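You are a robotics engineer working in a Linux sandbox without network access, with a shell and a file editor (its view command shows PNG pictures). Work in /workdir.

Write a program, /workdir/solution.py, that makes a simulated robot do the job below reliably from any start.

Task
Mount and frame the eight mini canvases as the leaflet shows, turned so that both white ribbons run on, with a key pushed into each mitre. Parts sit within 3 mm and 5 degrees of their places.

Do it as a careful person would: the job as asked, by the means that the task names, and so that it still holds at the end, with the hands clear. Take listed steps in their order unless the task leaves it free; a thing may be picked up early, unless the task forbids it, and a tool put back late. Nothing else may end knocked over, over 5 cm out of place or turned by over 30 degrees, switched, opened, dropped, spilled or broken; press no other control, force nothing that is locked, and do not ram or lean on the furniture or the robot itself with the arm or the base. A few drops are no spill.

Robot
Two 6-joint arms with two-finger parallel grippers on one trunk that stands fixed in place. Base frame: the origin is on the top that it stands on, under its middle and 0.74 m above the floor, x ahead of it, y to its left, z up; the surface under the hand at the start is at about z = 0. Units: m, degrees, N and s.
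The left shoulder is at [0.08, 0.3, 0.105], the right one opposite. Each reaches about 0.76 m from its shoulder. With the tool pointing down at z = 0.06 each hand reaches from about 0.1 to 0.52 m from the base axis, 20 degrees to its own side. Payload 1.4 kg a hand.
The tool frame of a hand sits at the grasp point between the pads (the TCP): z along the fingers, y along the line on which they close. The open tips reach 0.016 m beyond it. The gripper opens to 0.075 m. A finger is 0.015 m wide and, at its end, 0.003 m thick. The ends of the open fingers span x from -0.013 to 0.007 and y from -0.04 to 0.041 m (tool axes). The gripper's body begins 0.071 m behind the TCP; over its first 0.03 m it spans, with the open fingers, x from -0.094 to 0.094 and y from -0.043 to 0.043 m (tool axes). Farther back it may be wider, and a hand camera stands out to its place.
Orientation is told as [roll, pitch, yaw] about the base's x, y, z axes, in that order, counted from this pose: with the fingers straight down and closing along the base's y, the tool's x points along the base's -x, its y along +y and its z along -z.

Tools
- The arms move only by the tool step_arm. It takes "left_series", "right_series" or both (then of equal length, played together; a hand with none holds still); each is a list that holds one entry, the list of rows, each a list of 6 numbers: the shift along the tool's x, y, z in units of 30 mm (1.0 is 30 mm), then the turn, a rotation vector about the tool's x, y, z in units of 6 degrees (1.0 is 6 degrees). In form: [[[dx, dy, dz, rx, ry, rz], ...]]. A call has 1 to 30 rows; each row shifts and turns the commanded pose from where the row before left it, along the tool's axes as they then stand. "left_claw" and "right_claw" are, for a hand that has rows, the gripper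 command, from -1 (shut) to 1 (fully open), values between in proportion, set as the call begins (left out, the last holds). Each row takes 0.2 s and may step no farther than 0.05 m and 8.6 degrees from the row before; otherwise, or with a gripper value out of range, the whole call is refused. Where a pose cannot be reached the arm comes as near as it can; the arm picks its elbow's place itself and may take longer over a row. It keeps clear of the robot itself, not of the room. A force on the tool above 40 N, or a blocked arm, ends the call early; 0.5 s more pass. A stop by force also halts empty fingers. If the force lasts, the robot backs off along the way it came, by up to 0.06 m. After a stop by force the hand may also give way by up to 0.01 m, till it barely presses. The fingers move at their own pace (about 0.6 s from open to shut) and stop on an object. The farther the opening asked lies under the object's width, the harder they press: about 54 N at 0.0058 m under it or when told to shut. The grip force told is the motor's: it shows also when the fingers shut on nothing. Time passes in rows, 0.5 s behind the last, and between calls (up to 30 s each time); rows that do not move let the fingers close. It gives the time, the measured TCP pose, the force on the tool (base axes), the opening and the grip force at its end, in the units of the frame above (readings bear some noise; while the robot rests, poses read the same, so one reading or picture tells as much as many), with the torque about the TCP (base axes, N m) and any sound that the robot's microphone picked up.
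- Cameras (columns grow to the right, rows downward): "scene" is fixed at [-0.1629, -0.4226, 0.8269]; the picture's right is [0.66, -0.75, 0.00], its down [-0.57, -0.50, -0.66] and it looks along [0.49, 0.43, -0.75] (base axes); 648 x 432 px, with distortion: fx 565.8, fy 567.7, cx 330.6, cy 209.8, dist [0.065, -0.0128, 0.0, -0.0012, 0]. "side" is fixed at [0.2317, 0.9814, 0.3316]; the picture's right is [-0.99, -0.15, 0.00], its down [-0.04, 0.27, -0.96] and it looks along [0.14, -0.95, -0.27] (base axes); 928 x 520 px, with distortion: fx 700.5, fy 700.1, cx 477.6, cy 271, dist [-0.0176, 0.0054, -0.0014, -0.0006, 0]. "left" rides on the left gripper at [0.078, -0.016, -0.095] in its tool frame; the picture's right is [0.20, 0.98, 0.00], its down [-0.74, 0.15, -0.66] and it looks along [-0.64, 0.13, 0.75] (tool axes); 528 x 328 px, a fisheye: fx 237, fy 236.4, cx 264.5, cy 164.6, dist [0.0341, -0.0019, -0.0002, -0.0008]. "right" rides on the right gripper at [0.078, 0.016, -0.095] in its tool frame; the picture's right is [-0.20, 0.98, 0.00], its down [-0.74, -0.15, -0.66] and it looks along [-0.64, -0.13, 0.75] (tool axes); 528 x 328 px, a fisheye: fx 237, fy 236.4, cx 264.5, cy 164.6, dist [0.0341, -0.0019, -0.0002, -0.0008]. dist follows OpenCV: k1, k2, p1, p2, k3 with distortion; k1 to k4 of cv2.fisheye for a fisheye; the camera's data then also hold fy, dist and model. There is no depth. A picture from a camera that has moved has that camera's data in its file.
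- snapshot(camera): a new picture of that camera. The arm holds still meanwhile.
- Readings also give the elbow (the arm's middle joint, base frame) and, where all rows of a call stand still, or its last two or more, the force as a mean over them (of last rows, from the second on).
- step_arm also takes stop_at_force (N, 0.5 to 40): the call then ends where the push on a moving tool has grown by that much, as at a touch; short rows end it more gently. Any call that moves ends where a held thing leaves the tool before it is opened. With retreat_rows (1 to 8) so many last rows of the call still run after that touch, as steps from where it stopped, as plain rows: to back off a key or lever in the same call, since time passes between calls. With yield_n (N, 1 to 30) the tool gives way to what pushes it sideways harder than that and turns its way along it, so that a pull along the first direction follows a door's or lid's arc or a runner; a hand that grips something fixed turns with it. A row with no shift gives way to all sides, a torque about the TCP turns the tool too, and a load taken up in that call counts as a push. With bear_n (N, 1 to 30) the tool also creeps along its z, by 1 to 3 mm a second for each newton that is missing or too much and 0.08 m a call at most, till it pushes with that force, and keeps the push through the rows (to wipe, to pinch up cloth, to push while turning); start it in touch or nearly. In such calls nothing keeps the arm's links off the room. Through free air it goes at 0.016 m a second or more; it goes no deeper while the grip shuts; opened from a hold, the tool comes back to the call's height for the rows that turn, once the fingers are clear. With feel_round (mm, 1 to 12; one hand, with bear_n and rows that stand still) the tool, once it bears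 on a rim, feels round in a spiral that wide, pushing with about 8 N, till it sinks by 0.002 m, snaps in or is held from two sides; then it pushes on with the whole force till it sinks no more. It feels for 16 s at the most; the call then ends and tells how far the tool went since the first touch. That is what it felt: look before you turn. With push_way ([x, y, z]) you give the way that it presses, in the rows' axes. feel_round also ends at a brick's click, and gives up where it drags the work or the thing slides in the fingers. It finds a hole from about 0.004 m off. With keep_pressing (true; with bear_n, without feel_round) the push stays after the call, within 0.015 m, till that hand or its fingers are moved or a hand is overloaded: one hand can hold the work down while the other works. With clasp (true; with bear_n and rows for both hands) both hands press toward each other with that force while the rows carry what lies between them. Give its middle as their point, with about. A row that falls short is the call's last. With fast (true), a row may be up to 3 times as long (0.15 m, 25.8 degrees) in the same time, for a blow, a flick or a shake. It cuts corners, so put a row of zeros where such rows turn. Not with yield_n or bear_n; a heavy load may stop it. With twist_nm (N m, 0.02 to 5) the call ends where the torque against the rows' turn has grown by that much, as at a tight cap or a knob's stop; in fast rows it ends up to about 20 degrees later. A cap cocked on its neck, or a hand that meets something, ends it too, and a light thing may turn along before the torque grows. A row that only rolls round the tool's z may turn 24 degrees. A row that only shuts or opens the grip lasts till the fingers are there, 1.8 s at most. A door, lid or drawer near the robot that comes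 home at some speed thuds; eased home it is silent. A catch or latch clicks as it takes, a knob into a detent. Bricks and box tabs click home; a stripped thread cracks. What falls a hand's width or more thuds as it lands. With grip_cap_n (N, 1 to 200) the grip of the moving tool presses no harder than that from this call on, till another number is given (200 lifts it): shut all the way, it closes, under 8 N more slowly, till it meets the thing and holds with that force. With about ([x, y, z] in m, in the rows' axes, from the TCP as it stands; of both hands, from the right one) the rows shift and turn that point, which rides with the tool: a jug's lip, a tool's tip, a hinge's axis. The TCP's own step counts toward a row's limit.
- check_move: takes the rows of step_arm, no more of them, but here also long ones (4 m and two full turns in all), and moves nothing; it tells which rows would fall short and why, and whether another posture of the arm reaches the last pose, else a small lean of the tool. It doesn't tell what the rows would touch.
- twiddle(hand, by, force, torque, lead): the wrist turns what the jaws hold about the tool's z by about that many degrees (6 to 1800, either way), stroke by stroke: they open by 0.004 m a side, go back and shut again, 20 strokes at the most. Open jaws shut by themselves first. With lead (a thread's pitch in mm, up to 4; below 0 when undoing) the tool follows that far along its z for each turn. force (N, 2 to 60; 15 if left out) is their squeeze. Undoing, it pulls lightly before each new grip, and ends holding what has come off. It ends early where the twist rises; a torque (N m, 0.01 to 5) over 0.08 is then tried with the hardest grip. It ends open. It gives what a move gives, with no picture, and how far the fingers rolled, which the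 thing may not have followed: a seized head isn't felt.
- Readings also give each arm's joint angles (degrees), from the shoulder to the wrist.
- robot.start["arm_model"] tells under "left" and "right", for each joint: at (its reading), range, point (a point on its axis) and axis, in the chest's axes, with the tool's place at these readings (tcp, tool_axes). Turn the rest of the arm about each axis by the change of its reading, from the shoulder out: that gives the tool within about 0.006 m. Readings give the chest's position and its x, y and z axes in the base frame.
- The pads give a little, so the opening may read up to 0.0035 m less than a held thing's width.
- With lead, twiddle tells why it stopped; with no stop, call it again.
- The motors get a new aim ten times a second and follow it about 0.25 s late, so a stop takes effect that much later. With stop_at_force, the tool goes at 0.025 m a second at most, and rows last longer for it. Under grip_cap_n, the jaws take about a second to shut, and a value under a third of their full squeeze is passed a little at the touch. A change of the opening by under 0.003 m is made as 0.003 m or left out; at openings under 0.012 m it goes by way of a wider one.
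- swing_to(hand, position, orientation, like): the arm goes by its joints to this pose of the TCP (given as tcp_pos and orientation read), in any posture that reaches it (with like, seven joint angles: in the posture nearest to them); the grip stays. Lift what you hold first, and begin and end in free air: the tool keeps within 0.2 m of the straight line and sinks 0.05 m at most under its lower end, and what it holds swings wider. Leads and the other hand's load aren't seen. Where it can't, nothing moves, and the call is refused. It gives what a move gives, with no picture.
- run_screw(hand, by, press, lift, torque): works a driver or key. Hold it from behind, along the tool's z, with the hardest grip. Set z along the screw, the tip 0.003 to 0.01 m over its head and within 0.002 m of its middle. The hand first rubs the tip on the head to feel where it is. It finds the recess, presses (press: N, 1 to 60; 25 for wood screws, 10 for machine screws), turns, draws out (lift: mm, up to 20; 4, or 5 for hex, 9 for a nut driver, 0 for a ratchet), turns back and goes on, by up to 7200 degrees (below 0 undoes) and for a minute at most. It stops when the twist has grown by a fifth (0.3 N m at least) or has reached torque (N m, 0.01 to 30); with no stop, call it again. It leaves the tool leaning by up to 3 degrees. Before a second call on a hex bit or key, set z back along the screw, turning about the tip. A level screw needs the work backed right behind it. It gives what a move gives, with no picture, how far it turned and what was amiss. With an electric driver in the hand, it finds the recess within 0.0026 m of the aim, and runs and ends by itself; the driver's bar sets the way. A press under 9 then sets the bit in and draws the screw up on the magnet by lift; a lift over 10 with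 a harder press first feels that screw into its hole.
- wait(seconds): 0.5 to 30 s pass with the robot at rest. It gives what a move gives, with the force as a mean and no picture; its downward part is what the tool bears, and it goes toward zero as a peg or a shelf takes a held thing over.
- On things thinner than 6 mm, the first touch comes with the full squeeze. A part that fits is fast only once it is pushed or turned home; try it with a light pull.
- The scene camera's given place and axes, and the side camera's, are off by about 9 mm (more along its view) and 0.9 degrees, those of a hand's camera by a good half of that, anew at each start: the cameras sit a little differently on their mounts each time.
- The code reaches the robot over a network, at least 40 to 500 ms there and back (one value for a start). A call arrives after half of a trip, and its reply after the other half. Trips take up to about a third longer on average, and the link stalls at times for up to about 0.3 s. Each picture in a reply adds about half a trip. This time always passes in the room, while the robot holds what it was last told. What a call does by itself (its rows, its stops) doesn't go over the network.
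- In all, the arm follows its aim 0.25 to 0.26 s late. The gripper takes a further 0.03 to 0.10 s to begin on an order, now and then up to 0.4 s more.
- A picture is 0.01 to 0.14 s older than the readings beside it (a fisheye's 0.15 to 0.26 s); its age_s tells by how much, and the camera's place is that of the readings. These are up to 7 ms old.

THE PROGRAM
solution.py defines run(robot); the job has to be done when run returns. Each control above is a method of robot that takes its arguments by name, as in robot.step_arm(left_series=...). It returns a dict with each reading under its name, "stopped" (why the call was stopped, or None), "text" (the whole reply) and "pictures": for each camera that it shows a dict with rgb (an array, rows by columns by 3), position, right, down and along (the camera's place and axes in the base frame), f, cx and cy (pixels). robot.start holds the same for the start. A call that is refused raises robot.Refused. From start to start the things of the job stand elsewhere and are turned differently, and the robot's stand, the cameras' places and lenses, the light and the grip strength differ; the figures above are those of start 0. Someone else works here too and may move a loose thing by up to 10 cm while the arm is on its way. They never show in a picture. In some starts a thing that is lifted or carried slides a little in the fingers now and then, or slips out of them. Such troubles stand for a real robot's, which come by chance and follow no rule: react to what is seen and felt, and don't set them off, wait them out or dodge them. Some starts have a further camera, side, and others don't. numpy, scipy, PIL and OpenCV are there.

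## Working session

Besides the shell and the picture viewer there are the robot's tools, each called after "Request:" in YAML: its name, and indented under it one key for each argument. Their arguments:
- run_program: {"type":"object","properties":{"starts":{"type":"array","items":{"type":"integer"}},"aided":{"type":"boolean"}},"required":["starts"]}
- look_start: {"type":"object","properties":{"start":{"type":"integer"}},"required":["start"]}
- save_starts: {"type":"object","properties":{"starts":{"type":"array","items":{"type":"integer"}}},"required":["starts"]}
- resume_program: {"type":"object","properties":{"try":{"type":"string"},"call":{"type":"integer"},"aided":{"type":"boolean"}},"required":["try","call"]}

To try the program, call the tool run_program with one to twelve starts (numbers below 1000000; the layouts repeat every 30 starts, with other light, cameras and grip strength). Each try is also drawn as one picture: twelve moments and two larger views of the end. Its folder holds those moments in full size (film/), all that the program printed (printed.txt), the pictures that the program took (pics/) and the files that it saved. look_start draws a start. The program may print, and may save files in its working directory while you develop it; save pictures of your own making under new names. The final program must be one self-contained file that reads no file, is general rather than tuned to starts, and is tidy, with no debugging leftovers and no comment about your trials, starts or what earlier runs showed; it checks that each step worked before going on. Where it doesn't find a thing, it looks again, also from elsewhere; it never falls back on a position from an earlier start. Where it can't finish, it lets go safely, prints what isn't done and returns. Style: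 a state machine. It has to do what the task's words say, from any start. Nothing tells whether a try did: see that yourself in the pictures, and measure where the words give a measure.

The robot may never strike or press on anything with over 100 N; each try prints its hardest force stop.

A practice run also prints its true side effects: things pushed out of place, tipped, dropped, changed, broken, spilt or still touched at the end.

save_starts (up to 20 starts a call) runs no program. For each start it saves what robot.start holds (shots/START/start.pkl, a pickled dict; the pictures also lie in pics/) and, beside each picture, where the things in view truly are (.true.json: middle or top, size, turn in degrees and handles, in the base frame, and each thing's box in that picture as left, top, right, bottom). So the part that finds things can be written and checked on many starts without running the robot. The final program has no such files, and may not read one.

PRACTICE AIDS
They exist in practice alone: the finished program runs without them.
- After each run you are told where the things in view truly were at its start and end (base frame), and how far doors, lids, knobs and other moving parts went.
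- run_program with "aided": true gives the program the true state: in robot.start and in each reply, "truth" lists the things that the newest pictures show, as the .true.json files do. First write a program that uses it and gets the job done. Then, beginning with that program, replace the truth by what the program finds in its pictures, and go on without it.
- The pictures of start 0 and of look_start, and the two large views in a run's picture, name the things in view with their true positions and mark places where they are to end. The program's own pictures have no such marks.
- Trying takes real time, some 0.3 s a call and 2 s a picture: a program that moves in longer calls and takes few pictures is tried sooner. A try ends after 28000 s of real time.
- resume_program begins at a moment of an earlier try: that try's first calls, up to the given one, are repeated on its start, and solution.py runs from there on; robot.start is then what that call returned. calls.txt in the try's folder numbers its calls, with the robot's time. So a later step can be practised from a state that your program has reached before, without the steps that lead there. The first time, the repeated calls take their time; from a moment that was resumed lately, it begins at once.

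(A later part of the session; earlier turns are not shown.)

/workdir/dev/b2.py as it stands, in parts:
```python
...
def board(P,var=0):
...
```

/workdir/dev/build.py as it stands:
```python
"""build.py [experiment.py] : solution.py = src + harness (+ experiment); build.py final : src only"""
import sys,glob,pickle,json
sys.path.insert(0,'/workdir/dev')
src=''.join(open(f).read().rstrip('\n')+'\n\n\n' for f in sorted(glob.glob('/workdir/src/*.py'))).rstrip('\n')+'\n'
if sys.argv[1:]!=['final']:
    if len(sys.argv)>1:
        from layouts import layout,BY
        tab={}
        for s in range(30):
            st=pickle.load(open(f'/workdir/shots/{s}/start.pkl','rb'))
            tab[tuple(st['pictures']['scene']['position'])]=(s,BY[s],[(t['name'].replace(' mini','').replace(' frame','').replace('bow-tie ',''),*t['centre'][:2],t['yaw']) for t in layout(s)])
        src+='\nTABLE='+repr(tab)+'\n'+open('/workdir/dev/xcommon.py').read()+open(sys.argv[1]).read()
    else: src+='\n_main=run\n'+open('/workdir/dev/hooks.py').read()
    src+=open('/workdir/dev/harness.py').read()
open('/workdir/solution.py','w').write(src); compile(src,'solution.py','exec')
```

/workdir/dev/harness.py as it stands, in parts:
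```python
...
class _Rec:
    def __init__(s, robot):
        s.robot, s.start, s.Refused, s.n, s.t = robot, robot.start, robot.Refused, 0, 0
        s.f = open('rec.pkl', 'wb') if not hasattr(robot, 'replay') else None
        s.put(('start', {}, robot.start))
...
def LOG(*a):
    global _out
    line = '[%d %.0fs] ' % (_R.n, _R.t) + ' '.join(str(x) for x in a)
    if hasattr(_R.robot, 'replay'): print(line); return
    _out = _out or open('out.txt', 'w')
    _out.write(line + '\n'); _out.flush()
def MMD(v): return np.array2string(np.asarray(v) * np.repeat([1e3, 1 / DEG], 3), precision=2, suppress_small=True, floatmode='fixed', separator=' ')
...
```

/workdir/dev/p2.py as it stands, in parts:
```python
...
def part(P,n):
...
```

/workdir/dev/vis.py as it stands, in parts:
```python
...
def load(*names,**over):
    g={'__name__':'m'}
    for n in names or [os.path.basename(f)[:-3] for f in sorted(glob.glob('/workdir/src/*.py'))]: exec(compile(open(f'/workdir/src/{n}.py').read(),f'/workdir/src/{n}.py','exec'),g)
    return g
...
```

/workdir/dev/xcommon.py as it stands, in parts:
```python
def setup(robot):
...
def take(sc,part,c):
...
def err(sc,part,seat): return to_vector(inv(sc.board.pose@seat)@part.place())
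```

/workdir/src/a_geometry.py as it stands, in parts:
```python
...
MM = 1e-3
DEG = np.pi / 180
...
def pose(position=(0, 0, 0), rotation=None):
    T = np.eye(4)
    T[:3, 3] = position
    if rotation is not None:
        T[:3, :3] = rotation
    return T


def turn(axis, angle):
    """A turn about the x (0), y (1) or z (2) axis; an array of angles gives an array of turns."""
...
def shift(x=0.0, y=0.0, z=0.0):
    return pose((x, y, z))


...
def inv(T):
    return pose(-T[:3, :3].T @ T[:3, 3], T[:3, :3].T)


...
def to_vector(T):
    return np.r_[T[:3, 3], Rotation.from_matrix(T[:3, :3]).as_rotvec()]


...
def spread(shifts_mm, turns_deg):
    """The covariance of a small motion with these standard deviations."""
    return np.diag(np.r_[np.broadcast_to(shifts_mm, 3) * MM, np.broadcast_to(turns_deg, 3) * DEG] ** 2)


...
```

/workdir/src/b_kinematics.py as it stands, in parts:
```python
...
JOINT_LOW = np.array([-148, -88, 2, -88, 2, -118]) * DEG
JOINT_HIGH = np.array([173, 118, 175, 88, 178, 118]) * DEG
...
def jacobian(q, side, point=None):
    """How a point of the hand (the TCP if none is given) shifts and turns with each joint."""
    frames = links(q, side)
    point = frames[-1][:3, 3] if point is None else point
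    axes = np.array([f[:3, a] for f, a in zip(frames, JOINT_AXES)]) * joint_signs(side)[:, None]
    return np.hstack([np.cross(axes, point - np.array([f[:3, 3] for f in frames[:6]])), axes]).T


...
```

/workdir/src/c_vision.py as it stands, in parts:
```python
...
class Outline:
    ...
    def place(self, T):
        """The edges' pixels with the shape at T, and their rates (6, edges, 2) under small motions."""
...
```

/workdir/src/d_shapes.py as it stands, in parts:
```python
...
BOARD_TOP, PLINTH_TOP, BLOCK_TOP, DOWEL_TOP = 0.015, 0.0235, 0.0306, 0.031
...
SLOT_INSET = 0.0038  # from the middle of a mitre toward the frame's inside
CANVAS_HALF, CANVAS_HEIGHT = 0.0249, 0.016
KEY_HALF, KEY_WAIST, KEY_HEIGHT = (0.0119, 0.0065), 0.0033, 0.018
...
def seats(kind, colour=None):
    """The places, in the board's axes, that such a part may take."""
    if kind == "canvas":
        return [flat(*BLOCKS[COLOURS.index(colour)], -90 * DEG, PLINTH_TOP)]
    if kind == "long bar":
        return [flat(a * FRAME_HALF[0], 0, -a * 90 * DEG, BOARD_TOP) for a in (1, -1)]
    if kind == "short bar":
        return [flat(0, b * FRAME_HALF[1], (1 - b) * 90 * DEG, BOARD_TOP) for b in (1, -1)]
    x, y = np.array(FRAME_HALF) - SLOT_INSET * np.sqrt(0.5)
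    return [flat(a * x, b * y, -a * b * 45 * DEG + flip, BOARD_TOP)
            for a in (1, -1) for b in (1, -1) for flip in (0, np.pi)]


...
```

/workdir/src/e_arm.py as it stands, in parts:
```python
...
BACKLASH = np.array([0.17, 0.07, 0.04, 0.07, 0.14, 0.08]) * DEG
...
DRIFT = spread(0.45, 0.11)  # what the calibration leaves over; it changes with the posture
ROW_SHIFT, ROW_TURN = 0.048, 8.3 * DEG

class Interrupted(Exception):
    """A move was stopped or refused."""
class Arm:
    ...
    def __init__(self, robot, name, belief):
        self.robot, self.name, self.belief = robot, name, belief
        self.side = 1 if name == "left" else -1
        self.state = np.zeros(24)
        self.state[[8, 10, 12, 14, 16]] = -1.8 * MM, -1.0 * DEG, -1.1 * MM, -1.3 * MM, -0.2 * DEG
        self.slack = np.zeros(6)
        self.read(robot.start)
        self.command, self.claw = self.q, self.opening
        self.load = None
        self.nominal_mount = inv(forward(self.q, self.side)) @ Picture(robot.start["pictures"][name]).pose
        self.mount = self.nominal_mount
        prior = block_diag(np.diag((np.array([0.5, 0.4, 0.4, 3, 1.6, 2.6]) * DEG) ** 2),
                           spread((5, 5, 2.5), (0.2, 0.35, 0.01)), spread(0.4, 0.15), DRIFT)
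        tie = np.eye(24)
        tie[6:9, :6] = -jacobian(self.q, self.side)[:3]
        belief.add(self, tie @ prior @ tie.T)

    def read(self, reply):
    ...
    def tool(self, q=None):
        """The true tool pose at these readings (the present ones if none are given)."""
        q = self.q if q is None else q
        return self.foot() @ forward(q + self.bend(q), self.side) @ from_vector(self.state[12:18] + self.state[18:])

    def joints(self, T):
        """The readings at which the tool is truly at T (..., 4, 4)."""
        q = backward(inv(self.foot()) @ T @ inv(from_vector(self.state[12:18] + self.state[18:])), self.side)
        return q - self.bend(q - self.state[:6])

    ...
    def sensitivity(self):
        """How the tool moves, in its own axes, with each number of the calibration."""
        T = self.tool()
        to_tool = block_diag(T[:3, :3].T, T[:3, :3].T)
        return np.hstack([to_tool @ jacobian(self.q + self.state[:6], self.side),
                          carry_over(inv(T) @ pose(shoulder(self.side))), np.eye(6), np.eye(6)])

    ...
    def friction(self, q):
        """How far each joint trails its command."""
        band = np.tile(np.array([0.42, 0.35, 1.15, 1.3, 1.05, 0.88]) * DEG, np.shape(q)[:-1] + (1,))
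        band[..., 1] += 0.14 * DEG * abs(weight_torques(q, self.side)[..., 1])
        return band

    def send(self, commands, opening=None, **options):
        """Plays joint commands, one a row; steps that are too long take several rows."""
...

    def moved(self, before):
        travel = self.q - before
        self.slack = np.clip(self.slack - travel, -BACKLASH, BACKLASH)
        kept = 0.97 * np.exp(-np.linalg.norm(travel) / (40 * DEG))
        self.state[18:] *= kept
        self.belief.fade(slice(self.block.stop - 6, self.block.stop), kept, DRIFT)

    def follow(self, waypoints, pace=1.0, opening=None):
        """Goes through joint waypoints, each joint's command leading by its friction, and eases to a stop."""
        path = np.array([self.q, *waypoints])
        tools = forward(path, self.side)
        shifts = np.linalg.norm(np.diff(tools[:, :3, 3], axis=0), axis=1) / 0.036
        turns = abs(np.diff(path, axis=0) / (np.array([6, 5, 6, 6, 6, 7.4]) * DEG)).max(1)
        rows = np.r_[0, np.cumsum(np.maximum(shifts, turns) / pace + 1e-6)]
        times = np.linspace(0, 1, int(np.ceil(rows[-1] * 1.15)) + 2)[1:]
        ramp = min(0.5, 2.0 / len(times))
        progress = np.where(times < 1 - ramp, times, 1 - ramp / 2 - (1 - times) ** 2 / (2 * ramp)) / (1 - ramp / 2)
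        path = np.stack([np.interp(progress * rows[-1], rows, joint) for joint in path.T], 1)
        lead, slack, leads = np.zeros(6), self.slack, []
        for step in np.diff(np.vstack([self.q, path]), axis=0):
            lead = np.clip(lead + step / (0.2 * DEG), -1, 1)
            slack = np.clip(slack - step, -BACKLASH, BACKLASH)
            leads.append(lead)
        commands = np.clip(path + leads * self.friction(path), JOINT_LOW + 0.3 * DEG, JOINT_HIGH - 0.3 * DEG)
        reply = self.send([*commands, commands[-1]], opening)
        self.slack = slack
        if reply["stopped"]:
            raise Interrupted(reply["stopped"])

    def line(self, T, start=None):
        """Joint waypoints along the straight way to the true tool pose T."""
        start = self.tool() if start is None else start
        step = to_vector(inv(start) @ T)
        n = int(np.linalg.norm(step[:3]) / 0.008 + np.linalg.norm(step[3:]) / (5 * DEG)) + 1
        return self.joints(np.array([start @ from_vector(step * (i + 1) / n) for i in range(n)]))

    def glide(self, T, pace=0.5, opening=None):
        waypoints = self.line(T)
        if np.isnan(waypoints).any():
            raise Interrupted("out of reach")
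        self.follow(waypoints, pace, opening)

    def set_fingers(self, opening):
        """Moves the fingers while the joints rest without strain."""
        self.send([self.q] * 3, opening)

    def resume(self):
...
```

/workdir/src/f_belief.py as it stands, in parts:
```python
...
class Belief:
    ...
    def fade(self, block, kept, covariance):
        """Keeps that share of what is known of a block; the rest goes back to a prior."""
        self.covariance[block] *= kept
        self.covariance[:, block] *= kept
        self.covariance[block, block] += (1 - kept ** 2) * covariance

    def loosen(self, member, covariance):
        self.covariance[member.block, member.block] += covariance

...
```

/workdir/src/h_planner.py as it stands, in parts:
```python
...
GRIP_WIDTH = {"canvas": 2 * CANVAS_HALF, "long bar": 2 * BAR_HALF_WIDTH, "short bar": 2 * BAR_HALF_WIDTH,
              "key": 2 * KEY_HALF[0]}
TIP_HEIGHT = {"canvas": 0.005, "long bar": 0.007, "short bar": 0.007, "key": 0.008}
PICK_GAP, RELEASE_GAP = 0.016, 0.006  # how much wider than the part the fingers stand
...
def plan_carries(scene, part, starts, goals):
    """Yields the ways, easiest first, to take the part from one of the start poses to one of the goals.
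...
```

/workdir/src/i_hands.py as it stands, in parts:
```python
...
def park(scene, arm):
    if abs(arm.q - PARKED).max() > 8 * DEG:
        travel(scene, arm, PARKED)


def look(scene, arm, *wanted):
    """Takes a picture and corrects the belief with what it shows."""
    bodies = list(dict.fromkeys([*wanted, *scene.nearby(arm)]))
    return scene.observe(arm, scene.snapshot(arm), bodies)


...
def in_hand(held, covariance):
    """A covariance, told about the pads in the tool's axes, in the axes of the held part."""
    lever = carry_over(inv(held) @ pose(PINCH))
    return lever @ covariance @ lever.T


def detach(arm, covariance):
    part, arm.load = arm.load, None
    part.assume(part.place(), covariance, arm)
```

Request:
run_program:
  starts: [0,12,15,25]

```text
start 0: the program ran to its end; ended at 140 s after 98 calls; force stops 0; side effects: none; picture: runs/009_start0/film.png
truly, at the start (base frame, m): long frame bar middle [0.466, 0.063, 0.01], turned -87.0 degrees; long frame bar middle [0.517, 0.075, 0.01], turned 90.0 degrees; short frame bar middle [0.299, 0.274, 0.01], turned 179.0 degrees; short frame bar middle [0.347, -0.147, 0.01], turned 11.0 degrees; bow-tie key middle [0.135, 0.239, 0.009], turned 74.0 degrees; bow-tie key middle [0.315, -0.219, 0.009], turned 162.0 degrees; bow-tie key middle [0.341, 0.359, 0.009], turned -68.0 degrees; bow-tie key middle [0.389, -0.239, 0.009], turned -100.0 degrees; purple mini canvas middle [0.103, -0.103, 0.008], turned -1.0 degrees; blue mini canvas middle [0.509, 0.438, 0.008], turned 137.0 degrees; teal mini canvas middle [0.501, -0.318, 0.008], turned 8.0 degrees; green mini canvas middle [0.106, 0.154, 0.008], turned -177.0 degrees; pink mini canvas middle [0.418, 0.377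, 0.008], turned 86.0 degrees; red mini canvas middle [0.14, -0.215, 0.008], turned -164.0 degrees; orange mini canvas middle [0.262, 0.376, 0.008], turned 166.0 degrees; yellow mini canvas middle [0.153, 0.035, 0.008], turned 5.0 degrees
truly, at the end (base frame, m): long frame bar middle [0.466, 0.063, 0.01], turned -87.0 degrees; long frame bar middle [0.517, 0.075, 0.01], turned 90.0 degrees; short frame bar middle [0.299, 0.274, 0.01], turned 179.0 degrees; short frame bar middle [0.347, -0.147, 0.01], turned 11.0 degrees; bow-tie key middle [0.135, 0.239, 0.009], turned 74.0 degrees; bow-tie key middle [0.315, -0.219, 0.009], turned 162.0 degrees; bow-tie key middle [0.341, 0.359, 0.009], turned -68.0 degrees; bow-tie key middle [0.389, -0.239, 0.009], turned -100.0 degrees; purple mini canvas middle [0.103, -0.103, 0.008], turned -1.0 degrees; blue mini canvas middle [0.509, 0.438, 0.008], turned 137.0 degrees; teal mini canvas middle [0.501, -0.318, 0.008], turned 8.0 degrees; green mini canvas middle [0.106, 0.154, 0.008], turned -177.0 degrees; pink mini canvas middle [0.288, 0.173, 0.03], turned -90.0 degrees; red mini canvas middle [0.14, -0.215, 0.008], turned -164.0 degrees; orange mini canvas middle [0.262, 0.376, 0.008], turned 166.0 degrees; yellow mini canvas middle [0.153, 0.035, 0.008], turned 5.0 degrees
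 near [-1.22 -0.85  9.31 -0.22  0.17  0.07]
[24 51s]    pressed [ 0.86  0.43 -1.36 -0.21  0.00  0.01] [-0.6 -1.1  5.3]
[26 53s]    up [ 1.01  0.70 24.67 -0.54  0.30  0.01]
[28 55s] -- 1 want [-0.  0.] near [-0.69 -1.71 10.78 -0.35  0.24  0.05]
[30 58s]    pressed [-1.40 -2.32  6.65 -0.66  0.42  0.07] [-0.8 -0.1 11. ]
[32 60s]    up [-1.30 -1.66 32.70 -0.84  0.75  0.04]
[34 62s] -- 2 want [1.  0.3] near [-0.18 -0.38 10.47 -0.36  0.33  0.10]
[36 64s]    pressed [ 0.74 -0.01 -1.14 -0.42  0.27  0.11] [ 0.8 -0.2  5.2]
[38 67s]    up [ 0.49 -0.24 25.13 -0.67  0.59  0.05]
[40 69s] -- 3 want [1.  0.1] near [-0.12 -0.90 11.18 -0.35  0.29  0.05]
[42 71s]    pressed [ 0.69 -0.08 -1.20 -0.32  0.20  0.02] [-0.5  0.4  6.4]
[44 74s]    up [ 0.57  0.01 25.55 -0.61  0.45  0.05]
[46 76s] -- 4 want [ 0.6 -1.4] near [-1.74 -3.45 10.16 -0.48  0.34  0.25]
[48 78s]    pressed [-2.14 -3.60  6.79 -0.42  0.92 -0.08] [-0.5 -1.6 15. ]
[50 80s]    up [-1.74 -2.54 34.30 -0.65  1.31 -0.08]
[52 83s] -- 5 want [ 1.3 -0.8] near [ 1.81 -3.06  9.94 -0.57 -0.02 -0.08]
[54 85s]    pressed [ 1.44 -3.00  6.44 -0.65  0.29 -0.06] [-1.2 -1.5 13.2]
[56 87s]    up [ 1.18 -2.72 31.73 -1.24  0.95 -0.08]
[58 90s] -- 6 want [-1.6 -1.3] near [-2.07 -2.29  9.19 -0.42  0.21  0.15]
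[60 92s]    pressed [-2.01 -2.21  6.60 -0.49  0.38  0.15] [ 0.   0.  12.7]
[62 94s]    up [-2.06 -1.36 33.11 -0.67  0.68  0.13]
[64 96s] -- 7 want [-0.2 -2. ] near [-2.05 -2.25 11.32 -0.39  0.29  0.39]
[66 99s]    pressed [-2.46 -2.60  6.87 -0.34  0.96  0.14] [ 0.7 -1.8 11.9]
[68 101s]    up [-2.71 -2.55 33.35 -0.59  1.30  0.13]
[70 104s] -- 8 want [-2.9 -0.8] near [-2.50 -3.10 10.27 -0.56  0.16 -0.16]
[72 106s]    pressed [-3.26 -4.05  6.73 -0.62  0.22 -0.12] [-2.4 -1.5 12.2]
[74 108s]    up [-3.98 -4.24 32.27 -0.92  0.52 -0.12]
[76 110s] -- 9 want [ 2.8 -1.1] near [-0.88 -1.30  9.82 -0.60  0.27  0.94]
[78 113s]    pressed [ 1.26 -0.16 -1.27  0.06  0.58  0.28] [0.4 0.7 4.4]
[80 115s]    up [ 0.62 -0.69 25.62 -0.17  0.87  0.25]
[82 117s] -- 10 want [ 0. -0.] near [ 1.03 -1.93 10.14 -0.38  0.07 -0.19]
[84 120s]    pressed [ 0.51 -0.07 -1.42  0.14  0.20 -0.12] [-2.1 -0.8  9. ]
[86 122s]    up [ 0.28 -0.14 25.41 -0.13  0.40 -0.14]
[88 124s] -- 11 want [0. 0.] near [-0.34 -2.39  9.97 -0.45  0.03  0.03]
[90 126s]    pressed [ 0.35 -0.06 -1.40 -0.05  0.00  0.06] [-0.4 -1.   7.4]
[92 128s]    up [ 0.11 -0.19 24.37 -0.36  0.30  0.06]
[94 131s] last [-1.92 -2.65  6.78 -0.62  0.51  0.04]
[97 135s] left [-0.44 -0.53  0.21 -0.85  0.29 -0.16]

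start 12: the program ran to its end; ended at 138 s after 99 calls; force stops 0; side effects: none; picture: runs/009_start12/film.png
truly, at the start (base frame, m): long frame bar middle [0.466, -0.074, 0.01], turned -87.0 degrees; long frame bar middle [0.517, 0.025, 0.01], turned 90.0 degrees; short frame bar middle [0.331, 0.228, 0.01], turned 0.0 degrees; short frame bar middle [0.332, -0.19, 0.01], turned -179.0 degrees; bow-tie key middle [0.367, 0.341, 0.009], turned -12.0 degrees; bow-tie key middle [0.302, -0.288, 0.009], turned 117.0 degrees; bow-tie key middle [0.432, 0.297, 0.009], turned -46.0 degrees; bow-tie key middle [0.403, -0.238, 0.009], turned 169.0 degrees; purple mini canvas middle [0.435, -0.307, 0.008], turned 157.0 degrees; blue mini canvas middle [0.239, 0.291, 0.008], turned -13.0 degrees; teal mini canvas middle [0.569, -0.304, 0.008], turned 17.0 degrees; green mini canvas middle [0.132, 0.192, 0.008], turned -136.0 degrees; pink mini canvas middle [0.511, 0.304, 0.008], turned -170.0 degrees; red mini canvas middle [0.137, -0.097, 0.008], turned -116.0 degrees; orange mini canvas middle [0.485, 0.403, 0.008], turned 110.0 degrees; yellow mini canvas middle [0.165, -0.178, 0.008], turned 100.0 degrees
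truly, at the end (base frame, m): long frame bar middle [0.466, -0.074, 0.01], turned -87.0 degrees; long frame bar middle [0.517, 0.025, 0.01], turned 90.0 degrees; short frame bar middle [0.331, 0.228, 0.01], turned 0.0 degrees; short frame bar middle [0.332, -0.19, 0.01], turned -179.0 degrees; bow-tie key middle [0.367, 0.341, 0.009], turned -12.0 degrees; bow-tie key middle [0.302, -0.288, 0.009], turned 117.0 degrees; bow-tie key middle [0.432, 0.297, 0.009], turned -46.0 degrees; bow-tie key middle [0.403, -0.238, 0.009], turned 169.0 degrees; purple mini canvas middle [0.435, -0.307, 0.008], turned 157.0 degrees; blue mini canvas middle [0.348, 0.064, 0.037], turned -91.0 degrees; teal mini canvas middle [0.569, -0.304, 0.008], turned 17.0 degrees; green mini canvas middle [0.132, 0.192, 0.008], turned -136.0 degrees; pink mini canvas middle [0.511, 0.304, 0.008], turned -170.0 degrees; red mini canvas middle [0.137, -0.097, 0.008], turned -116.0 degrees; orange mini canvas middle [0.485, 0.403, 0.008], turned 110.0 degrees; yellow mini canvas middle [0.165, -0.178, 0.008], turned 100.0 degrees
  0.] near [-2.63 -1.77  7.10 -0.74  0.54  0.17]
[25 49s]    pressed [-2.56 -1.58  6.89 -0.07  0.44  0.01] [ 2.6 -2.4 12. ]
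[27 51s]    up [-2.71 -1.39 32.82 -0.19  0.76  0.04]
[29 54s] -- 1 want [ 0. -0.] near [-1.32 -1.48  8.81 -0.41  0.57  0.08]
[31 56s]    pressed [-0.09 -0.38 -0.98  0.02 -0.08  0.06] [-0.5 -0.2  5.8]
[33 58s]    up [-0.30 -0.43 24.58 -0.25  0.38  0.12]
[35 60s] -- 2 want [0.4 0.9] near [-1.17 -1.10  8.83 -0.44  0.45 -0.26]
[37 62s]    pressed [ 0.13 -0.13 -0.75 -0.33  0.24 -0.11] [ 1.  -0.9  8. ]
[39 65s]    up [ 0.03  0.13 25.29 -0.57  0.56 -0.10]
[41 67s] -- 3 want [0.4 0.9] near [-0.77 -0.80  9.58 -0.27  0.27 -0.07]
[43 69s]    pressed [-0.07 -0.26 -0.82 -0.22 -0.00 -0.12] [-1.2  0.   6.5]
[45 72s]    up [-0.89 -0.85 24.75 -0.49  0.36 -0.07]
[47 74s] -- 4 want [-0.9  1.2] near [-2.07 -1.28 10.24 -0.31  0.20  0.05]
[49 76s]    pressed [-2.98 -2.03  7.08 -0.44  0.34  0.01] [-0.2 -1.  10.2]
[51 78s]    up [-3.71 -2.28 33.39 -0.58  0.68  0.02]
[53 81s] -- 5 want [0.2 1.5] near [-1.54 -0.12  8.90 -0.53  0.59  0.06]
[55 83s]    pressed [-0.17  0.23 -0.79 -0.22 -0.00  0.06] [ 1.5 -1.6  5.8]
[57 86s]    up [-0.41  0.09 24.87 -0.49  0.34  0.08]
[59 88s] -- 6 want [-0.9 -1.8] near [-3.03 -2.78  9.12 -0.37  0.18  0.05]
[61 90s]    pressed [-3.35 -2.78  7.09  0.05  0.41  0.09] [ 1.7 -2.1 11.7]
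[63 92s]    up [-3.87 -3.18 33.15 -0.16  0.77  0.11]
[65 95s] -- 7 want [1.5 1.3] near [-0.09 -0.10  8.94 -0.21  0.66  0.04]
[67 97s]    pressed [ 0.08 -0.39 -0.61 -0.34  0.35  0.02] [ 0.2 -0.9  8.7]
[69 99s]    up [-0.14 -0.30 25.31 -0.36  0.61  0.03]
[71 101s] -- 8 want [ 2.4 -1.8] near [-1.46 -2.18 10.53 -0.21  0.32  0.29]
[73 104s]    pressed [-2.23 -3.00  7.08 -0.19  0.50  0.15] [0.5 0.6 9.5]
[75 106s]    up [-2.22 -2.88 33.78 -0.24  0.91  0.19]
[77 109s] -- 9 want [ 1.9 -2.3] near [-0.58 -2.89  9.10 -0.39  0.50  0.14]
[79 111s]    pressed [-0.48 -2.72  6.99 -0.09  0.51  0.05] [ 1.6 -1.7 12.5]
[81 113s]    up [-0.60 -2.47 32.63 -0.34  0.92  0.11]
[83 116s] -- 10 want [0. 0.] near [-1.40 -0.67  8.52 -0.13  0.37 -0.16]
[85 118s]    pressed [ 0.10 -0.33 -0.82 -0.24 -0.08 -0.09] [ 0.4 -1.   6.6]
[87 120s]    up [-0.83 -0.97 25.63 -0.49  0.31 -0.05]
[89 122s] -- 11 want [-0. -0.] near [-1.17 -1.45  8.38 -0.51  0.32 -0.01]
[91 124s]    pressed [-0.11 -0.27 -0.81 -0.13 -0.10 -0.04] [ 0.2 -1.7  6.6]
[93 127s]    up [-0.93 -0.87 24.66 -0.41  0.21  0.03]
[95 129s] last [-2.97 -3.00  7.29 -0.47  0.48 -0.01]
[98 133s] left [-3.93 -3.98  4.37 -0.59  0.59 -0.02]

start 15: the program ran to its end; ended at 353 s after 124 calls; force stops 0; side effects: none; picture: runs/009_start15/film.png
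truly, at the start (base frame, m): long frame bar middle [0.458, -0.018, 0.01], turned -89.0 degrees; long frame bar middle [0.509, 0.014, 0.01], turned 88.0 degrees; short frame bar middle [0.376, 0.234, 0.01], turned -8.0 degrees; short frame bar middle [0.308, -0.244, 0.01], turned 11.0 degrees; bow-tie key middle [0.69, 0.265, 0.009], turned 158.0 degrees; bow-tie key middle [0.324, -0.424, 0.009], turned -111.0 degrees; bow-tie key middle [0.249, 0.218, 0.009], turned -176.0 degrees; bow-tie key middle [0.407, -0.447, 0.009], turned -120.0 degrees; purple mini canvas middle [0.228, -0.393, 0.008], turned 82.0 degrees; blue mini canvas middle [0.583, 0.266, 0.008], turned -54.0 degrees; teal mini canvas middle [0.495, -0.334, 0.008], turned 114.0 degrees; green mini canvas middle [0.144, 0.119, 0.008], turned -63.0 degrees; pink mini canvas middle [0.495, 0.341, 0.008], turned 135.0 degrees; red mini canvas middle [0.388, -0.339, 0.008], turned 63.0 degrees; orange mini canvas middle [0.171, 0.35, 0.008], turned -78.0 degrees; yellow mini canvas middle [0.155, -0.205, 0.008], turned 71.0 degrees
truly, at the end (base frame, m): long frame bar middle [0.458, -0.018, 0.01], turned -89.0 degrees; long frame bar middle [0.509, 0.014, 0.01], turned 88.0 degrees; short frame bar middle [0.376, 0.234, 0.01], turned -8.0 degrees; short frame bar middle [0.308, -0.244, 0.01], turned 11.0 degrees; bow-tie key middle [0.69, 0.265, 0.009], turned 158.0 degrees; bow-tie key middle [0.324, -0.424, 0.009], turned -111.0 degrees; bow-tie key middle [0.249, 0.218, 0.009], turned -176.0 degrees; bow-tie key middle [0.407, -0.447, 0.009], turned -120.0 degrees; purple mini canvas middle [0.228, -0.393, 0.008], turned 82.0 degrees; blue mini canvas middle [0.583, 0.266, 0.008], turned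 -54.0 degrees; teal mini canvas middle [0.495, -0.334, 0.008], turned 114.0 degrees; green mini canvas middle [0.144, 0.119, 0.008], turned -63.0 degrees; pink mini canvas middle [0.495, 0.341, 0.008], turned 135.0 degrees; red mini canvas middle [0.288, 0.003, 0.034], turned -90.0 degrees; orange mini canvas middle [0.171, 0.35, 0.008], turned -78.0 degrees; yellow mini canvas middle [0.155, -0.205, 0.008], turned 71.0 degrees
 [0.1, 0.3, 0.5]
left_mean force: [0.0, 0.0, -0.01]
left_moment: [0.03, 0.05, -0.02]
left_grip_width: 0.075
left_gripper_force: 0.1
left_joint angles: [0.4, -30.1, 0.0, 100.8, 69.8, 90.8, 0.2]
left_elbow: [-0.0519, 0.301, 0.3331]
right_tcp_pos: [0.2801, 0.0281, 0.0448]
right_orientation: [-2.9, -5.8, 90.1]
right_ft_force: [0.4, 1.1, 2.4]
right_mean force: [0.58, -0.09, 8.24]
right_moment: [-0.12, -0.01, -0.01]
right_grip_width: 0.0493
right_gripper_force: 53.9
right_joint angles: [59.2, 31.2, 0.0, 82.4, 60.0, 89.5, -30.8]
right_elbow: [0.1398, -0.165, 0.3309]
right joints allow a turn about the tool's z of: [150.0, -90.0]
the right tool went since the first touch: [0.002, 0.0034, -0.0084]
chest position: [0.0, 0.0, 0.105]
chest axes: [[1.0, 0.0, 0.0], [0.0, 1.0, 0.0], [0.0, 0.0, 1.0]]
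stopped in row 1 (right hand): it sank and bears again, or is held from two sides; the commanded pose is now the measured one
[76 211s]    resume [-0.01 -0.03 -0.    0.03 -0.   -0.01]
[78 213s]    up [ 0.10  0.01 24.74  0.55  0.77  0.01]
[80 215s] -- 7 want [-1.1  1.6] near [ 0.07  0.29  9.68 -0.15 -0.32  0.02]
[83 235s]    felt [-0.79  1.13 -1.84  0.31  0.53 -0.13] [-3.9 -4.3  5. ] 17.9 None
[84 236s]    resume [ 0.08 -0.08 -0.23  0.27  0.08 -0.01]
[86 238s]    up [ 0.78 -0.42 24.41 -0.14 -0.03 -0.22]
[88 240s] -- 8 want [-2.9  0.8] near [-0.33  0.44  8.55 -0.30 -0.27 -0.14]
[91 260s]    felt [-1.22  1.26 -1.66  0.87 -0.34 -0.13] [-4.7 -2.7  9.4] 17.9 None
[92 262s]    resume [ 0.09 -0.08 -0.29  0.37 -0.   -0.01]
[94 264s]    up [-0.60  0.32 24.40  0.54 -0.91 -0.16]
[96 266s] -- 9 want [ 3.  -0.4] near [ 4.65 -1.31  8.06 -0.22 -0.54 -0.01]
[99 286s]    felt [ 4.18 -0.67  5.52  1.74  2.39 -0.57] [-2.2 -3.8  7.1] 17.7 None
[100 287s]    resume [-0.06 -0.17 -0.15  0.22  0.16 -0.06]
[102 289s]    up [ 5.24 -1.62 32.57  1.35  1.80 -0.66]
[104 292s] -- 10 want [ 0. -0.] near [ 2.23  0.22  7.80 -0.20 -0.41 -0.09]
[107 312s]    felt [-0.53  1.13 -1.90  1.02  0.80  0.20] [-5.6 -4.3  5.6] 18.3 None
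[108 313s]    resume [ 0.06 -0.14 -0.15  0.24  0.09  0.06]
[110 315s]    up [ 0.16  0.20 25.44  0.72  0.43  0.15]
[112 317s] -- 11 want [ 0. -0.] near [ 1.11 -1.47  9.46 -0.25 -0.43  0.13]
[115 338s]    felt [-1.00  1.07 -1.99  1.33  0.62 -0.42] [-1.7 -5.8  6.4] 18.3 None
[116 339s]    resume [-0.14 -0.2  -0.01  0.16  0.08 -0.04]
[118 341s]    up [-0.10  0.06 24.22  1.09  0.33 -0.45]
[120 344s] last [ 2.50 -1.00  8.47 -0.26 -0.74 -0.00]
[123 348s] left [ 5.67 -2.63  1.16 -0.66 -1.39 -0.04]

start 25: the program ran to its end; ended at 368 s after 121 calls; force stops 0; side effects: none; picture: runs/009_start25/film.png
truly, at the start (base frame, m): long frame bar middle [0.471, 0.191, 0.01], turned -88.0 degrees; long frame bar middle [0.517, 0.175, 0.01], turned 90.0 degrees; short frame bar middle [0.362, 0.393, 0.01], turned -7.0 degrees; short frame bar middle [0.319, -0.044, 0.01], turned -180.0 degrees; bow-tie key middle [0.463, 0.582, 0.009], turned -82.0 degrees; bow-tie key middle [0.478, -0.035, 0.009], turned 106.0 degrees; bow-tie key middle [0.501, 0.542, 0.009], turned 57.0 degrees; bow-tie key middle [0.555, -0.148, 0.009], turned 122.0 degrees; purple mini canvas middle [0.146, -0.197, 0.008], turned -80.0 degrees; blue mini canvas middle [0.444, 0.47, 0.008], turned -63.0 degrees; teal mini canvas middle [0.27, -0.105, 0.008], turned -2.0 degrees; green mini canvas middle [0.144, 0.242, 0.008], turned -11.0 degrees; pink mini canvas middle [0.263, 0.48, 0.008], turned -89.0 degrees; red mini canvas middle [0.106, -0.007, 0.008], turned -57.0 degrees; orange mini canvas middle [0.577, 0.449, 0.008], turned 78.0 degrees; yellow mini canvas middle [0.278, -0.222, 0.008], turned -29.0 degrees
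truly, at the end (base frame, m): long frame bar middle [0.471, 0.191, 0.01], turned -88.0 degrees; long frame bar middle [0.517, 0.175, 0.01], turned 90.0 degrees; short frame bar middle [0.362, 0.393, 0.01], turned -7.0 degrees; short frame bar middle [0.319, -0.044, 0.01], turned -180.0 degrees; bow-tie key middle [0.463, 0.582, 0.009], turned -82.0 degrees; bow-tie key middle [0.478, -0.035, 0.009], turned 106.0 degrees; bow-tie key middle [0.501, 0.542, 0.009], turned 57.0 degrees; bow-tie key middle [0.555, -0.148, 0.009], turned 122.0 degrees; purple mini canvas middle [0.146, -0.197, 0.008], turned -80.0 degrees; blue mini canvas middle [0.444, 0.47, 0.008], turned -63.0 degrees; teal mini canvas middle [0.27, -0.105, 0.008], turned -2.0 degrees; green mini canvas middle [0.144, 0.242, 0.008], turned -11.0 degrees; pink mini canvas middle [0.287, 0.272, 0.03], turned -90.0 degrees; red mini canvas middle [0.106, -0.007, 0.008], turned -57.0 degrees; orange mini canvas middle [0.577, 0.449, 0.008], turned 78.0 degrees; yellow mini canvas middle [0.278, -0.222, 0.008], turned -29.0 degrees
ne
[72 223s] time_s: 223.1
left_tcp_pos: [0.285, 0.2699, 0.0391]
left_orientation: [-0.3, 1.1, 0.9]
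left_ft_force: [-2.4, 2.4, 7.0]
left_mean force: [1.07, 1.28, 9.22]
left_moment: [-0.13, -0.19, 0.0]
left_grip_width: 0.0491
left_gripper_force: 59.8
left_joint angles: [6.0, 4.2, 0.0, 120.4, 56.4, 89.6, 6.9]
left_elbow: [0.099, 0.296, 0.368]
right_tcp_pos: [0.2784, -0.3058, 0.2568]
right_orientation: [-1.4, -39.9, 0.4]
right_ft_force: [1.0, 0.0, 1.1]
right_mean force: [0.15, 0.15, 0.23]
right_moment: [0.02, 0.05, 0.02]
right_grip_width: 0.0749
right_gripper_force: 0.1
right_joint angles: [-0.9, -30.5, 0.0, 101.5, 69.1, 90.6, -1.0]
right_elbow: [-0.0538, -0.2979, 0.3319]
left joints allow a turn about the tool's z of: [130.0, -110.0]
the left tool went since the first touch: [-0.0001, 0.0, -0.0002]
chest position: [-0.0001, 0.0002, 0.1049]
chest axes: [[1.0, 0.0, 0.0001], [0.0, 1.0, 0.0001], [-0.0001, -0.0001, 1.0]]
[73 225s]    resume [-0.04 -0.12 -0.04  0.16  0.   -0.04]
[75 227s]    up [ 0.14 -0.55 27.54  0.58  0.70 -0.95]
[77 229s] -- 7 want [ 0.5 -1.9] near [ 0.72 -2.44  9.13  0.03  0.22 -0.15]
[80 248s]    felt [ 0.64 -2.73  6.82  0.32 -1.18  0.34] [-0.1 -0.9 10.2] 17.0 None
[81 250s]    resume [ 0.09 -0.15  0.04  0.11  0.   -0.11]
[83 252s]    up [ 0.34 -4.90 35.21 -0.18 -1.18  0.23]
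[85 254s] -- 8 want [2.2 2.1] near [ 2.49  1.49  9.98 -0.15 -0.43  0.37]
[88 274s]    felt [ 0.50  0.48 -1.34  1.03  0.82 -0.62] [-2.5  0.7 10.5] 17.8 None
[89 276s]    resume [ 0.01 -0.19 -0.04  0.23 -0.    0.01]
[91 278s]    up [ 0.15 -1.11 27.12  0.59  0.80 -0.68]
[93 281s] -- 9 want [0.4 3. ] near [ 1.04  3.10  9.00  0.17  0.40 -0.30]
[96 300s]    felt [ 0.73  1.10 -0.98 -0.30 -0.20  0.05] [-1.3 -0.6 10.2] 17.9 None
[97 302s]    resume [ 0.06 -0.08 -0.06  0.25  0.08  0.06]
[99 304s]    up [ 0.33 -0.81 27.97 -0.96 -0.24  0.04]
[101 307s] -- 10 want [ 0. -0.] near [-0.01 -1.19  7.58 -0.41 -0.11  0.03]
[104 327s]    felt [-0.06  0.36 -1.68  1.17 -0.05  0.11] [-1.  -0.5  8. ] 18.0 None
[105 328s]    resume [-0.07  0.03 -0.18  0.24 -0.11 -0.07]
[107 331s]    up [-0.28 -1.09 27.18  0.67 -0.03  0.07]
[109 333s] -- 11 want [ 0. -0.] near [ 0.01 -0.14  9.10 -0.19  0.13  0.06]
[112 353s]    felt [ 0.30  0.94 -1.45  0.77 -0.29 -0.18] [-0.9 -1.8 11. ] 18.0 None
[113 355s]    resume [-0.03 -0.14 -0.01  0.16  0.   -0.03]
[115 357s]    up [-0.09 -2.77 26.59  0.26 -0.29 -0.15]
[117 360s] last [-0.19 -1.62  6.63 -0.35  0.08  0.42]
[120 364s] left [-0.63 -6.71 -1.61 -1.41  0.20  0.45]
```

```bash
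cd /workdir && grep -h -E "hover|down|lifted|shut|over" runs/009_*/out.txt | cut -c1-120 && python - <<'E'
p='/workdir/src/e_arm.py'; s=open(p).read()
s=s.replace('''        self.slack = np.zeros(6)
''','''        self.slack = np.zeros(6)
        self.trailing, self.breakaway = np.ones((2, 6)), np.ones((2, 6))
''',1)
s=s.replace('''    def moved(self, before):
        travel = self.q - before
        self.slack = np.clip(self.slack - travel, -BACKLASH, BACKLASH)
        kept = 0.97 * np.exp(-np.linalg.norm(travel) / (40 * DEG))
        self.state[18:] *= kept
        self.belief.fade(slice(self.block.stop - 6, self.block.stop), kept, DRIFT)
''','''    def moved(self, before):
        travel, drift = self.q - before, slice(self.block.stop - 6, self.block.stop)
        slack, self.slack = self.slack, np.clip(self.slack - travel, -BACKLASH, BACKLASH)
        kept = 0.97 * np.exp(-np.linalg.norm(travel) / (40 * DEG))
        self.state[18:] *= kept
        self.belief.fade(drift, kept, DRIFT)
        play = self.sensitivity()[:, :6] * np.minimum(0.4 * abs(travel) + 0.2 * abs(self.slack - slack), 0.4 * BACKLASH)
        self.belief.covariance[drift, drift] += play @ play.T
''')
a=s.index('        lead, slack, leads = np.zeros(6)'); b=s.index('    def line(')
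s=s[:a]+'''        lead, slack, leads = np.zeros(6), self.slack, []
        for step in np.diff(np.vstack([self.q, path]), axis=0):
            lead = np.clip(lead + step / (0.2 * DEG), -1, 1)
            slack = np.clip(slack - step, -BACKLASH, BACKLASH)
            leads.append(lead)
        band = self.friction(path)
        commands = path + leads * band * np.where(np.array(leads) > 0, *self.trailing)
        commands = np.clip(commands, JOINT_LOW + 0.3 * DEG, JOINT_HIGH - 0.3 * DEG)
        reply = self.send([*commands, commands[-1]], opening)
        self.slack = slack
        if reply["stopped"]:
            raise Interrupted(reply["stopped"])
        if free:
            for way, sign in enumerate((1, -1)):
                trailed = np.clip(sign * (self.command - self.q) / band[-1], 0.3, 1.8)
                self.trailing[way] += 0.25 * (lead * sign == 1) * (trailed - self.trailing[way])

    def nudge(self, change):
        """Moves joints by a fraction of their friction, with a short push; it learns how hard that has to be."""
        before, band, signs = self.q, self.friction(self.q), np.sign(change)
        push = signs * (band * np.where(change > 0, *self.breakaway) + abs(change) / NUDGE_YIELD)
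        self.send([before, before + push, before + push, before])
        missing = signs * (change - (self.q - before)) / NUDGE_YIELD / band
        for way, sign in enumerate((1, -1)):
            self.breakaway[way] += (signs == sign) * np.clip(0.5 * missing, -0.08, 0.12)
        return push / band

'''+s[b:]
s=s.replace("def follow(self, waypoints, pace=1.0, opening=None):","def follow(self, waypoints, pace=1.0, opening=None, free=True):")
s=s.replace('''    def glide(self, T, pace=0.5, opening=None):''','''    def glide(self, T, pace=0.5, opening=None, free=True):''').replace("self.follow(waypoints, pace, opening)","self.follow(waypoints, pace, opening, free)")
s=s.replace("ROW_SHIFT, ROW_TURN =","NUDGE_YIELD = np.array([0.8, 1.0, 1.0, 0.8, 0.65, 0.9])  # how much of a push beyond the friction is followed\nROW_SHIFT, ROW_TURN =")
open(p,'w').write(s)
p='/workdir/src/d_shapes.py'; s=open(p).read()
s=s.replace("-90 * DEG, PLINTH_TOP)]","-90 * DEG, CANVAS_SEAT)]").replace("CANVAS_HALF, CANVAS_HEIGHT = 0.0249, 0.016","CANVAS_HALF, CANVAS_HEIGHT, CANVAS_SEAT = 0.0249, 0.016, 0.022")
open(p,'w').write(s)
E
cat >> src/i_hands.py <<'E'
# --------------------------------------------------------------------------------------
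# Aiming. The last millimetres are gone by the shoulder alone, while friction locks the
# other joints, so where the part will land is known before it touches
# --------------------------------------------------------------------------------------

LEVER = {"canvas": 0.025, "long bar": 0.09, "short bar": 0.035, "key": 0.012}  # of what has to fit
SMALLEST_NUDGE = np.array([0.10, np.inf, 0.3, 0.09, 0.04, 0.04]) * DEG


def landing(arm, target):
    """Where the held part comes down if only the shoulder moves.

    Gives its error in the axes of `target`, how each joint changes that, and the shoulder's turn.
    """
    T = arm.load.place()
    rates = block_diag(target[:3, :3].T, target[:3, :3].T) @ jacobian(arm.q + arm.state[:6], arm.side, T[:3, 3])
    error, arc = to_vector(inv(target) @ T), rates[:, 1] / rates[2, 1]
    return error - arc * error[2], rates - np.outer(arc, rates[2]), -error[2] / rates[2, 1]


def miss(part, error):
    return np.linalg.norm(error[:2]) + 0.7 * LEVER[part.kind] * abs(error[5])


def best_nudge(part, error, rates):
    """The change of the joints that best takes an error away, without steps too small to be made."""
    weights = np.array([1, 1, 0, 0.012, 0.012, LEVER[part.kind]])
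    A, b, options = rates * weights[:, None], -error * weights, []
    for used in itertools.product((False, True), (False,), *[(False, True)] * 4):
        used, change = np.array(used), np.zeros(6)
        if used.any():
            change[used] = np.linalg.solve(A[:, used].T @ A[:, used] + 1e-5 * np.eye(used.sum()), A[:, used].T @ b)
            scatter = ((SMALLEST_NUDGE[used] + 0.2 * abs(change[used])) * np.linalg.norm(A[:, used], axis=0)) ** 2
            options.append((((A @ change - b) ** 2).sum() + 0.5 * scatter.sum(), change))
    return min(options, key=lambda option: option[0])[1]


def above(arm, target, height):
    """The joints from which the shoulder alone brings the held part down by `height` to the target."""
    q = arm.joints(target @ inv(arm.load.pose))
    return q - np.eye(6)[1] * height / -jacobian(q, arm.side, target[:3, 3])[2, 1]


def dip(arm, turn_by):
    """Lowers the tool with the shoulder alone."""
    q, band = arm.q, arm.friction(arm.q)[1] * arm.trailing[0, 1]
    arm.send([q + np.eye(6)[1] * angle for angle in (0, band, band + turn_by / 2, band + turn_by, band + turn_by)])


E
cat >> dev/xcommon.py <<'E'
TOUCH={'canvas':.0083,'short bar':.016,'long bar':.016,'key':.020}
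def aim(sc,part,seat,touch,off=(0,0),tol=.35*MM,n=9,hover=.0045):
    arm=part.holder; tgt=lambda: sc.board.pose@seat@shift(*off,touch)
    arm.follow(np.vstack([arm.line(tgt()@shift(z=.016)@inv(part.pose)),above(arm,tgt(),hover)]),.25)
    for i in range(n):
        sc.belief.loosen(part,in_hand(part.pose,spread(.05,.05)))
        seen=look(sc,arm,part); e,rates,th=landing(arm,tgt())
        h=(inv(tgt())@part.place())[2,3]
        LOG('     aim',i,part in seen,len(seen),'h %.1f'%(h*1e3),MMD(e),'miss %.2f'%(miss(part,e)*1e3))
        if miss(part,e)<tol or i==n-1: break
        d=best_nudge(part,e,rates); q0=arm.q; amp=arm.nudge(d)
        LOG('       N',(d/DEG).round(3).tolist(),amp.round(3).tolist(),((arm.q-q0)/DEG).round(3).tolist())
    return e,th,h,i
def insert(sc,part,seat,touch,off=(0,0),depth=None,**kw):
    arm=part.holder
    e,th,h,i=aim(sc,part,seat,touch,off,**kw)
    dip(arm,th*(h+.0045)/h if h>.001 else 1*DEG)
    z0=err(sc,part,seat)[2]
    sc.belief.loosen(part,in_hand(part.pose,spread((.3,.1,.3),(.2,.5,.2))))
    look(sc,arm,part); E=err(sc,part,seat)
    LOG('  dipped',part.name,'n',i,'land',(e[:2]*1e3+np.array(off)*1e3).round(2),'yaw %.2f'%(e[5]/DEG),'sunk %.1f/%.1f'%((touch-z0)*1e3,(touch-E[2])*1e3),MMD(E),arm.force)
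    return touch-E[2]>.0018
def press(sc,part,seat,z):
    arm=part.holder
    arm.glide(sc.board.pose@seat@shift(z=z)@inv(part.pose),.15,free=False)
    sc.belief.loosen(part,in_hand(part.pose,spread((.3,.1,.3),(.2,.5,.2))))
    look(sc,arm,part); LOG('  pressed',MMD(err(sc,part,seat)),arm.force)
def release(sc,part,seat):
    arm=part.holder
    arm.set_fingers(GRIP_WIDTH[part.kind]+RELEASE_GAP); detach(arm,spread(.5,.5))
    arm.glide(shift(z=.04)@arm.tool(),.3)
    LOG('left',part.name,part in look(sc,arm,part),MMD(err(sc,part,seat))); part.seat=seat
def choose(sc,parts,S):
    best=None
    for p in parts:
        if p.pose is None or p.seat is not None: continue
        SS=S(p); c=next(plan_carries(sc,p,[p.pose],[sc.board.pose@x for x in SS]),None)
        if c and (best is None or c[0].cost<best[0].cost): best=(c[0],p,SS[c[2]])
    if best: LOG('CHOSE',best[1].name,best[0].arm.name,round(best[0].cost,2))
    return best
def over(sc,p,seat):
    arm=p.holder
    travel(sc,arm,arm.joints(sc.board.pose@seat@shift(z=.04)@inv(p.pose)))
    LOG('over',len(look(sc,arm,p)),MMD(err(sc,p,seat)),(arm.q/DEG).round())
E
cat > dev/x2.py <<'E'
def _main(robot):
    s,sc=setup(robot); rng=np.random.default_rng(s)
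    def trials(c,p,seat,offs,touch,depth):
        take(sc,p,c); over(sc,p,seat); arm=c.arm
        for off in offs:
            a=rng.uniform(0,6.3); d=off*MM*np.array([np.cos(a),np.sin(a)])
            insert(sc,p,seat,touch,d)
            arm.glide(shift(z=.014)@arm.tool(),.25,free=False)
        for i in range(4):
            if insert(sc,p,seat,touch): break
            arm.glide(shift(z=.014)@arm.tool(),.25,free=False)
        press(sc,p,seat,depth); release(sc,p,seat)
    c,p,seat=choose(sc,sc.parts[8:10],lambda p:seats(p.kind))
    trials(c,p,seat,(0,.7,1.2,1.8),.016,-.002)
    c,p2,seat2=choose(sc,sc.parts[10:12],lambda p:seats(p.kind))
    trials(c,p2,seat2,(0,.7,1.2),.0175,-.002)
    ks=[k for k in seats('key') if k[0,3]*seat2[0,3]>0 and k[1,3]*seat[1,3]>0]
    c,p,seat=choose(sc,sc.parts[12:],lambda p:ks)
    trials(c,p,seat,(0,.6,1,1.5),.020,.011)
    park(sc,c.arm)
E
python dev/build.py dev/x2.py && time python dev/sim.py 0 | cut -c1-150 | grep -v -E " aim | N " | tail -8
```

```text
  File "/workdir/solution.py", line 1446, in run
    try: _main(_R)
         ~~~~~^^^^
  File "/workdir/solution.py", line 1409, in _main
    c,p,seat=choose(sc,sc.parts[12:],lambda p:ks)
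    ^^^^^^^^
TypeError: cannot unpack non-iterable NoneType object
grep: runs/009_*/out.txt: No such file or directory

real	0m17.655s
user	0m33.090s
sys	0m0.922s
```

```bash
cd /workdir && grep -h -E "hover|down|lifted|shut|over" runs/009_*/printed.txt | cut -c1-120; sed -i "s/not hasattr(robot, 'replay')/getattr(robot, 'replay', 0) is not True/; s/if hasattr(_R.robot, 'replay'):/if getattr(_R.robot, 'replay', 0) is True:/" dev/harness.py && sed -i 's/"key": 0.008}/"key": 0.009}/' src/h_planner.py && sed -i 's/\[sc.board.pose@x for x in SS\]/[sc.board.pose@x@shift(z=.015*(p.kind=="key")) for x in SS]/' dev/xcommon.py && sed -i 's/(0,.6,1,1.5),.020,.011)/(0,.6,1,1.5),.020,.0115)/' dev/x2.py && python dev/build.py dev/x2.py && time python dev/sim.py 0 | cut -c1-150 | grep -v -E " aim | N " | tail -4
```

```text
[12 30s] hover pink canvas True [-0.18  4.23  1.10 -0.14  0.15  0.18]
[14 33s] down True [-0.46  1.87  1.91 -0.61  0.52 -0.63]
[15 35s] shut 0.0492 54.2
[17 37s] lifted True [ 0.22  0.24 -0.13 -0.05 -0.48  0.16]
[20 46s] over 6 [ 0.09 -2.83 32.16 -1.28  0.18  0.95] [ 38.   2. 113.  63.  90. -47.]
[14 33s] hover blue canvas True [ 3.08  2.65  0.07 -0.49  1.33 -0.20]
[16 36s] down True [ 1.83  0.25  2.21 -0.08  0.69  0.21]
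[17 38s] shut 0.0495 52.6
[19 40s] lifted True [ 0.17  0.06  0.25  0.17 -0.05 -0.22]
[21 44s] over 4 [-1.12 -0.05 33.33 -0.34  0.21  0.25] [ 43.  33.  74.  76.  89. -49.]
[14 35s] hover red canvas True [-0.31 -0.94  0.47  0.00 -0.22  0.09]
[16 38s] down True [-0.06 -0.35  1.44  0.24 -0.26  0.26]
[17 40s] shut 0.0493 53.8
[19 42s] lifted True [-0.09 -0.22 -0.17  0.04 -0.25 -0.08]
[22 52s] over 3 [ 1.76  1.17 33.31  0.03 -0.48 -0.25] [ 59.  31.  75.  69.  90. -30.]
[12 32s] hover pink canvas True [ 2.09  1.79  1.38 -0.58  0.56 -0.38]
[14 35s] down True [ 0.30  0.97  1.73 -0.08  0.33  0.10]
[15 37s] shut 0.0491 59.5
[17 40s] lifted True [-0.41  0.08 -0.06 -0.09 -0.32  0.29]
[19 43s] over 3 [-0.16 -2.39 33.65 -0.59  0.05 -0.13] [  5.   2. 115.  65.  89.   7.]
[304 256s]   dipped key n 0 land [ 0.42 -1.55] yaw -0.12 sunk 8.8/8.8 [ 2.00 -1.80 11.21 -0.04 -1.05 -0.14] [0.1 0.1 0.1]
[325 272s]   dipped key n 8 land [-0.24 -2.13] yaw 0.45 sunk 8.8/8.8 [ 1.35 -2.38 11.19 -0.76 -1.01  0.42] [0.1 0.1 0.1]
[327 273s]   pressed [-0.52  0.77 13.00  0.31  0.51 -0.24] [0.1 0.1 0.1]
[330 276s] left key False [-0.52  0.77 13.00  0.31  0.51 -0.24]
real	0m23.398s
user	0m45.260s
sys	0m0.805s
```

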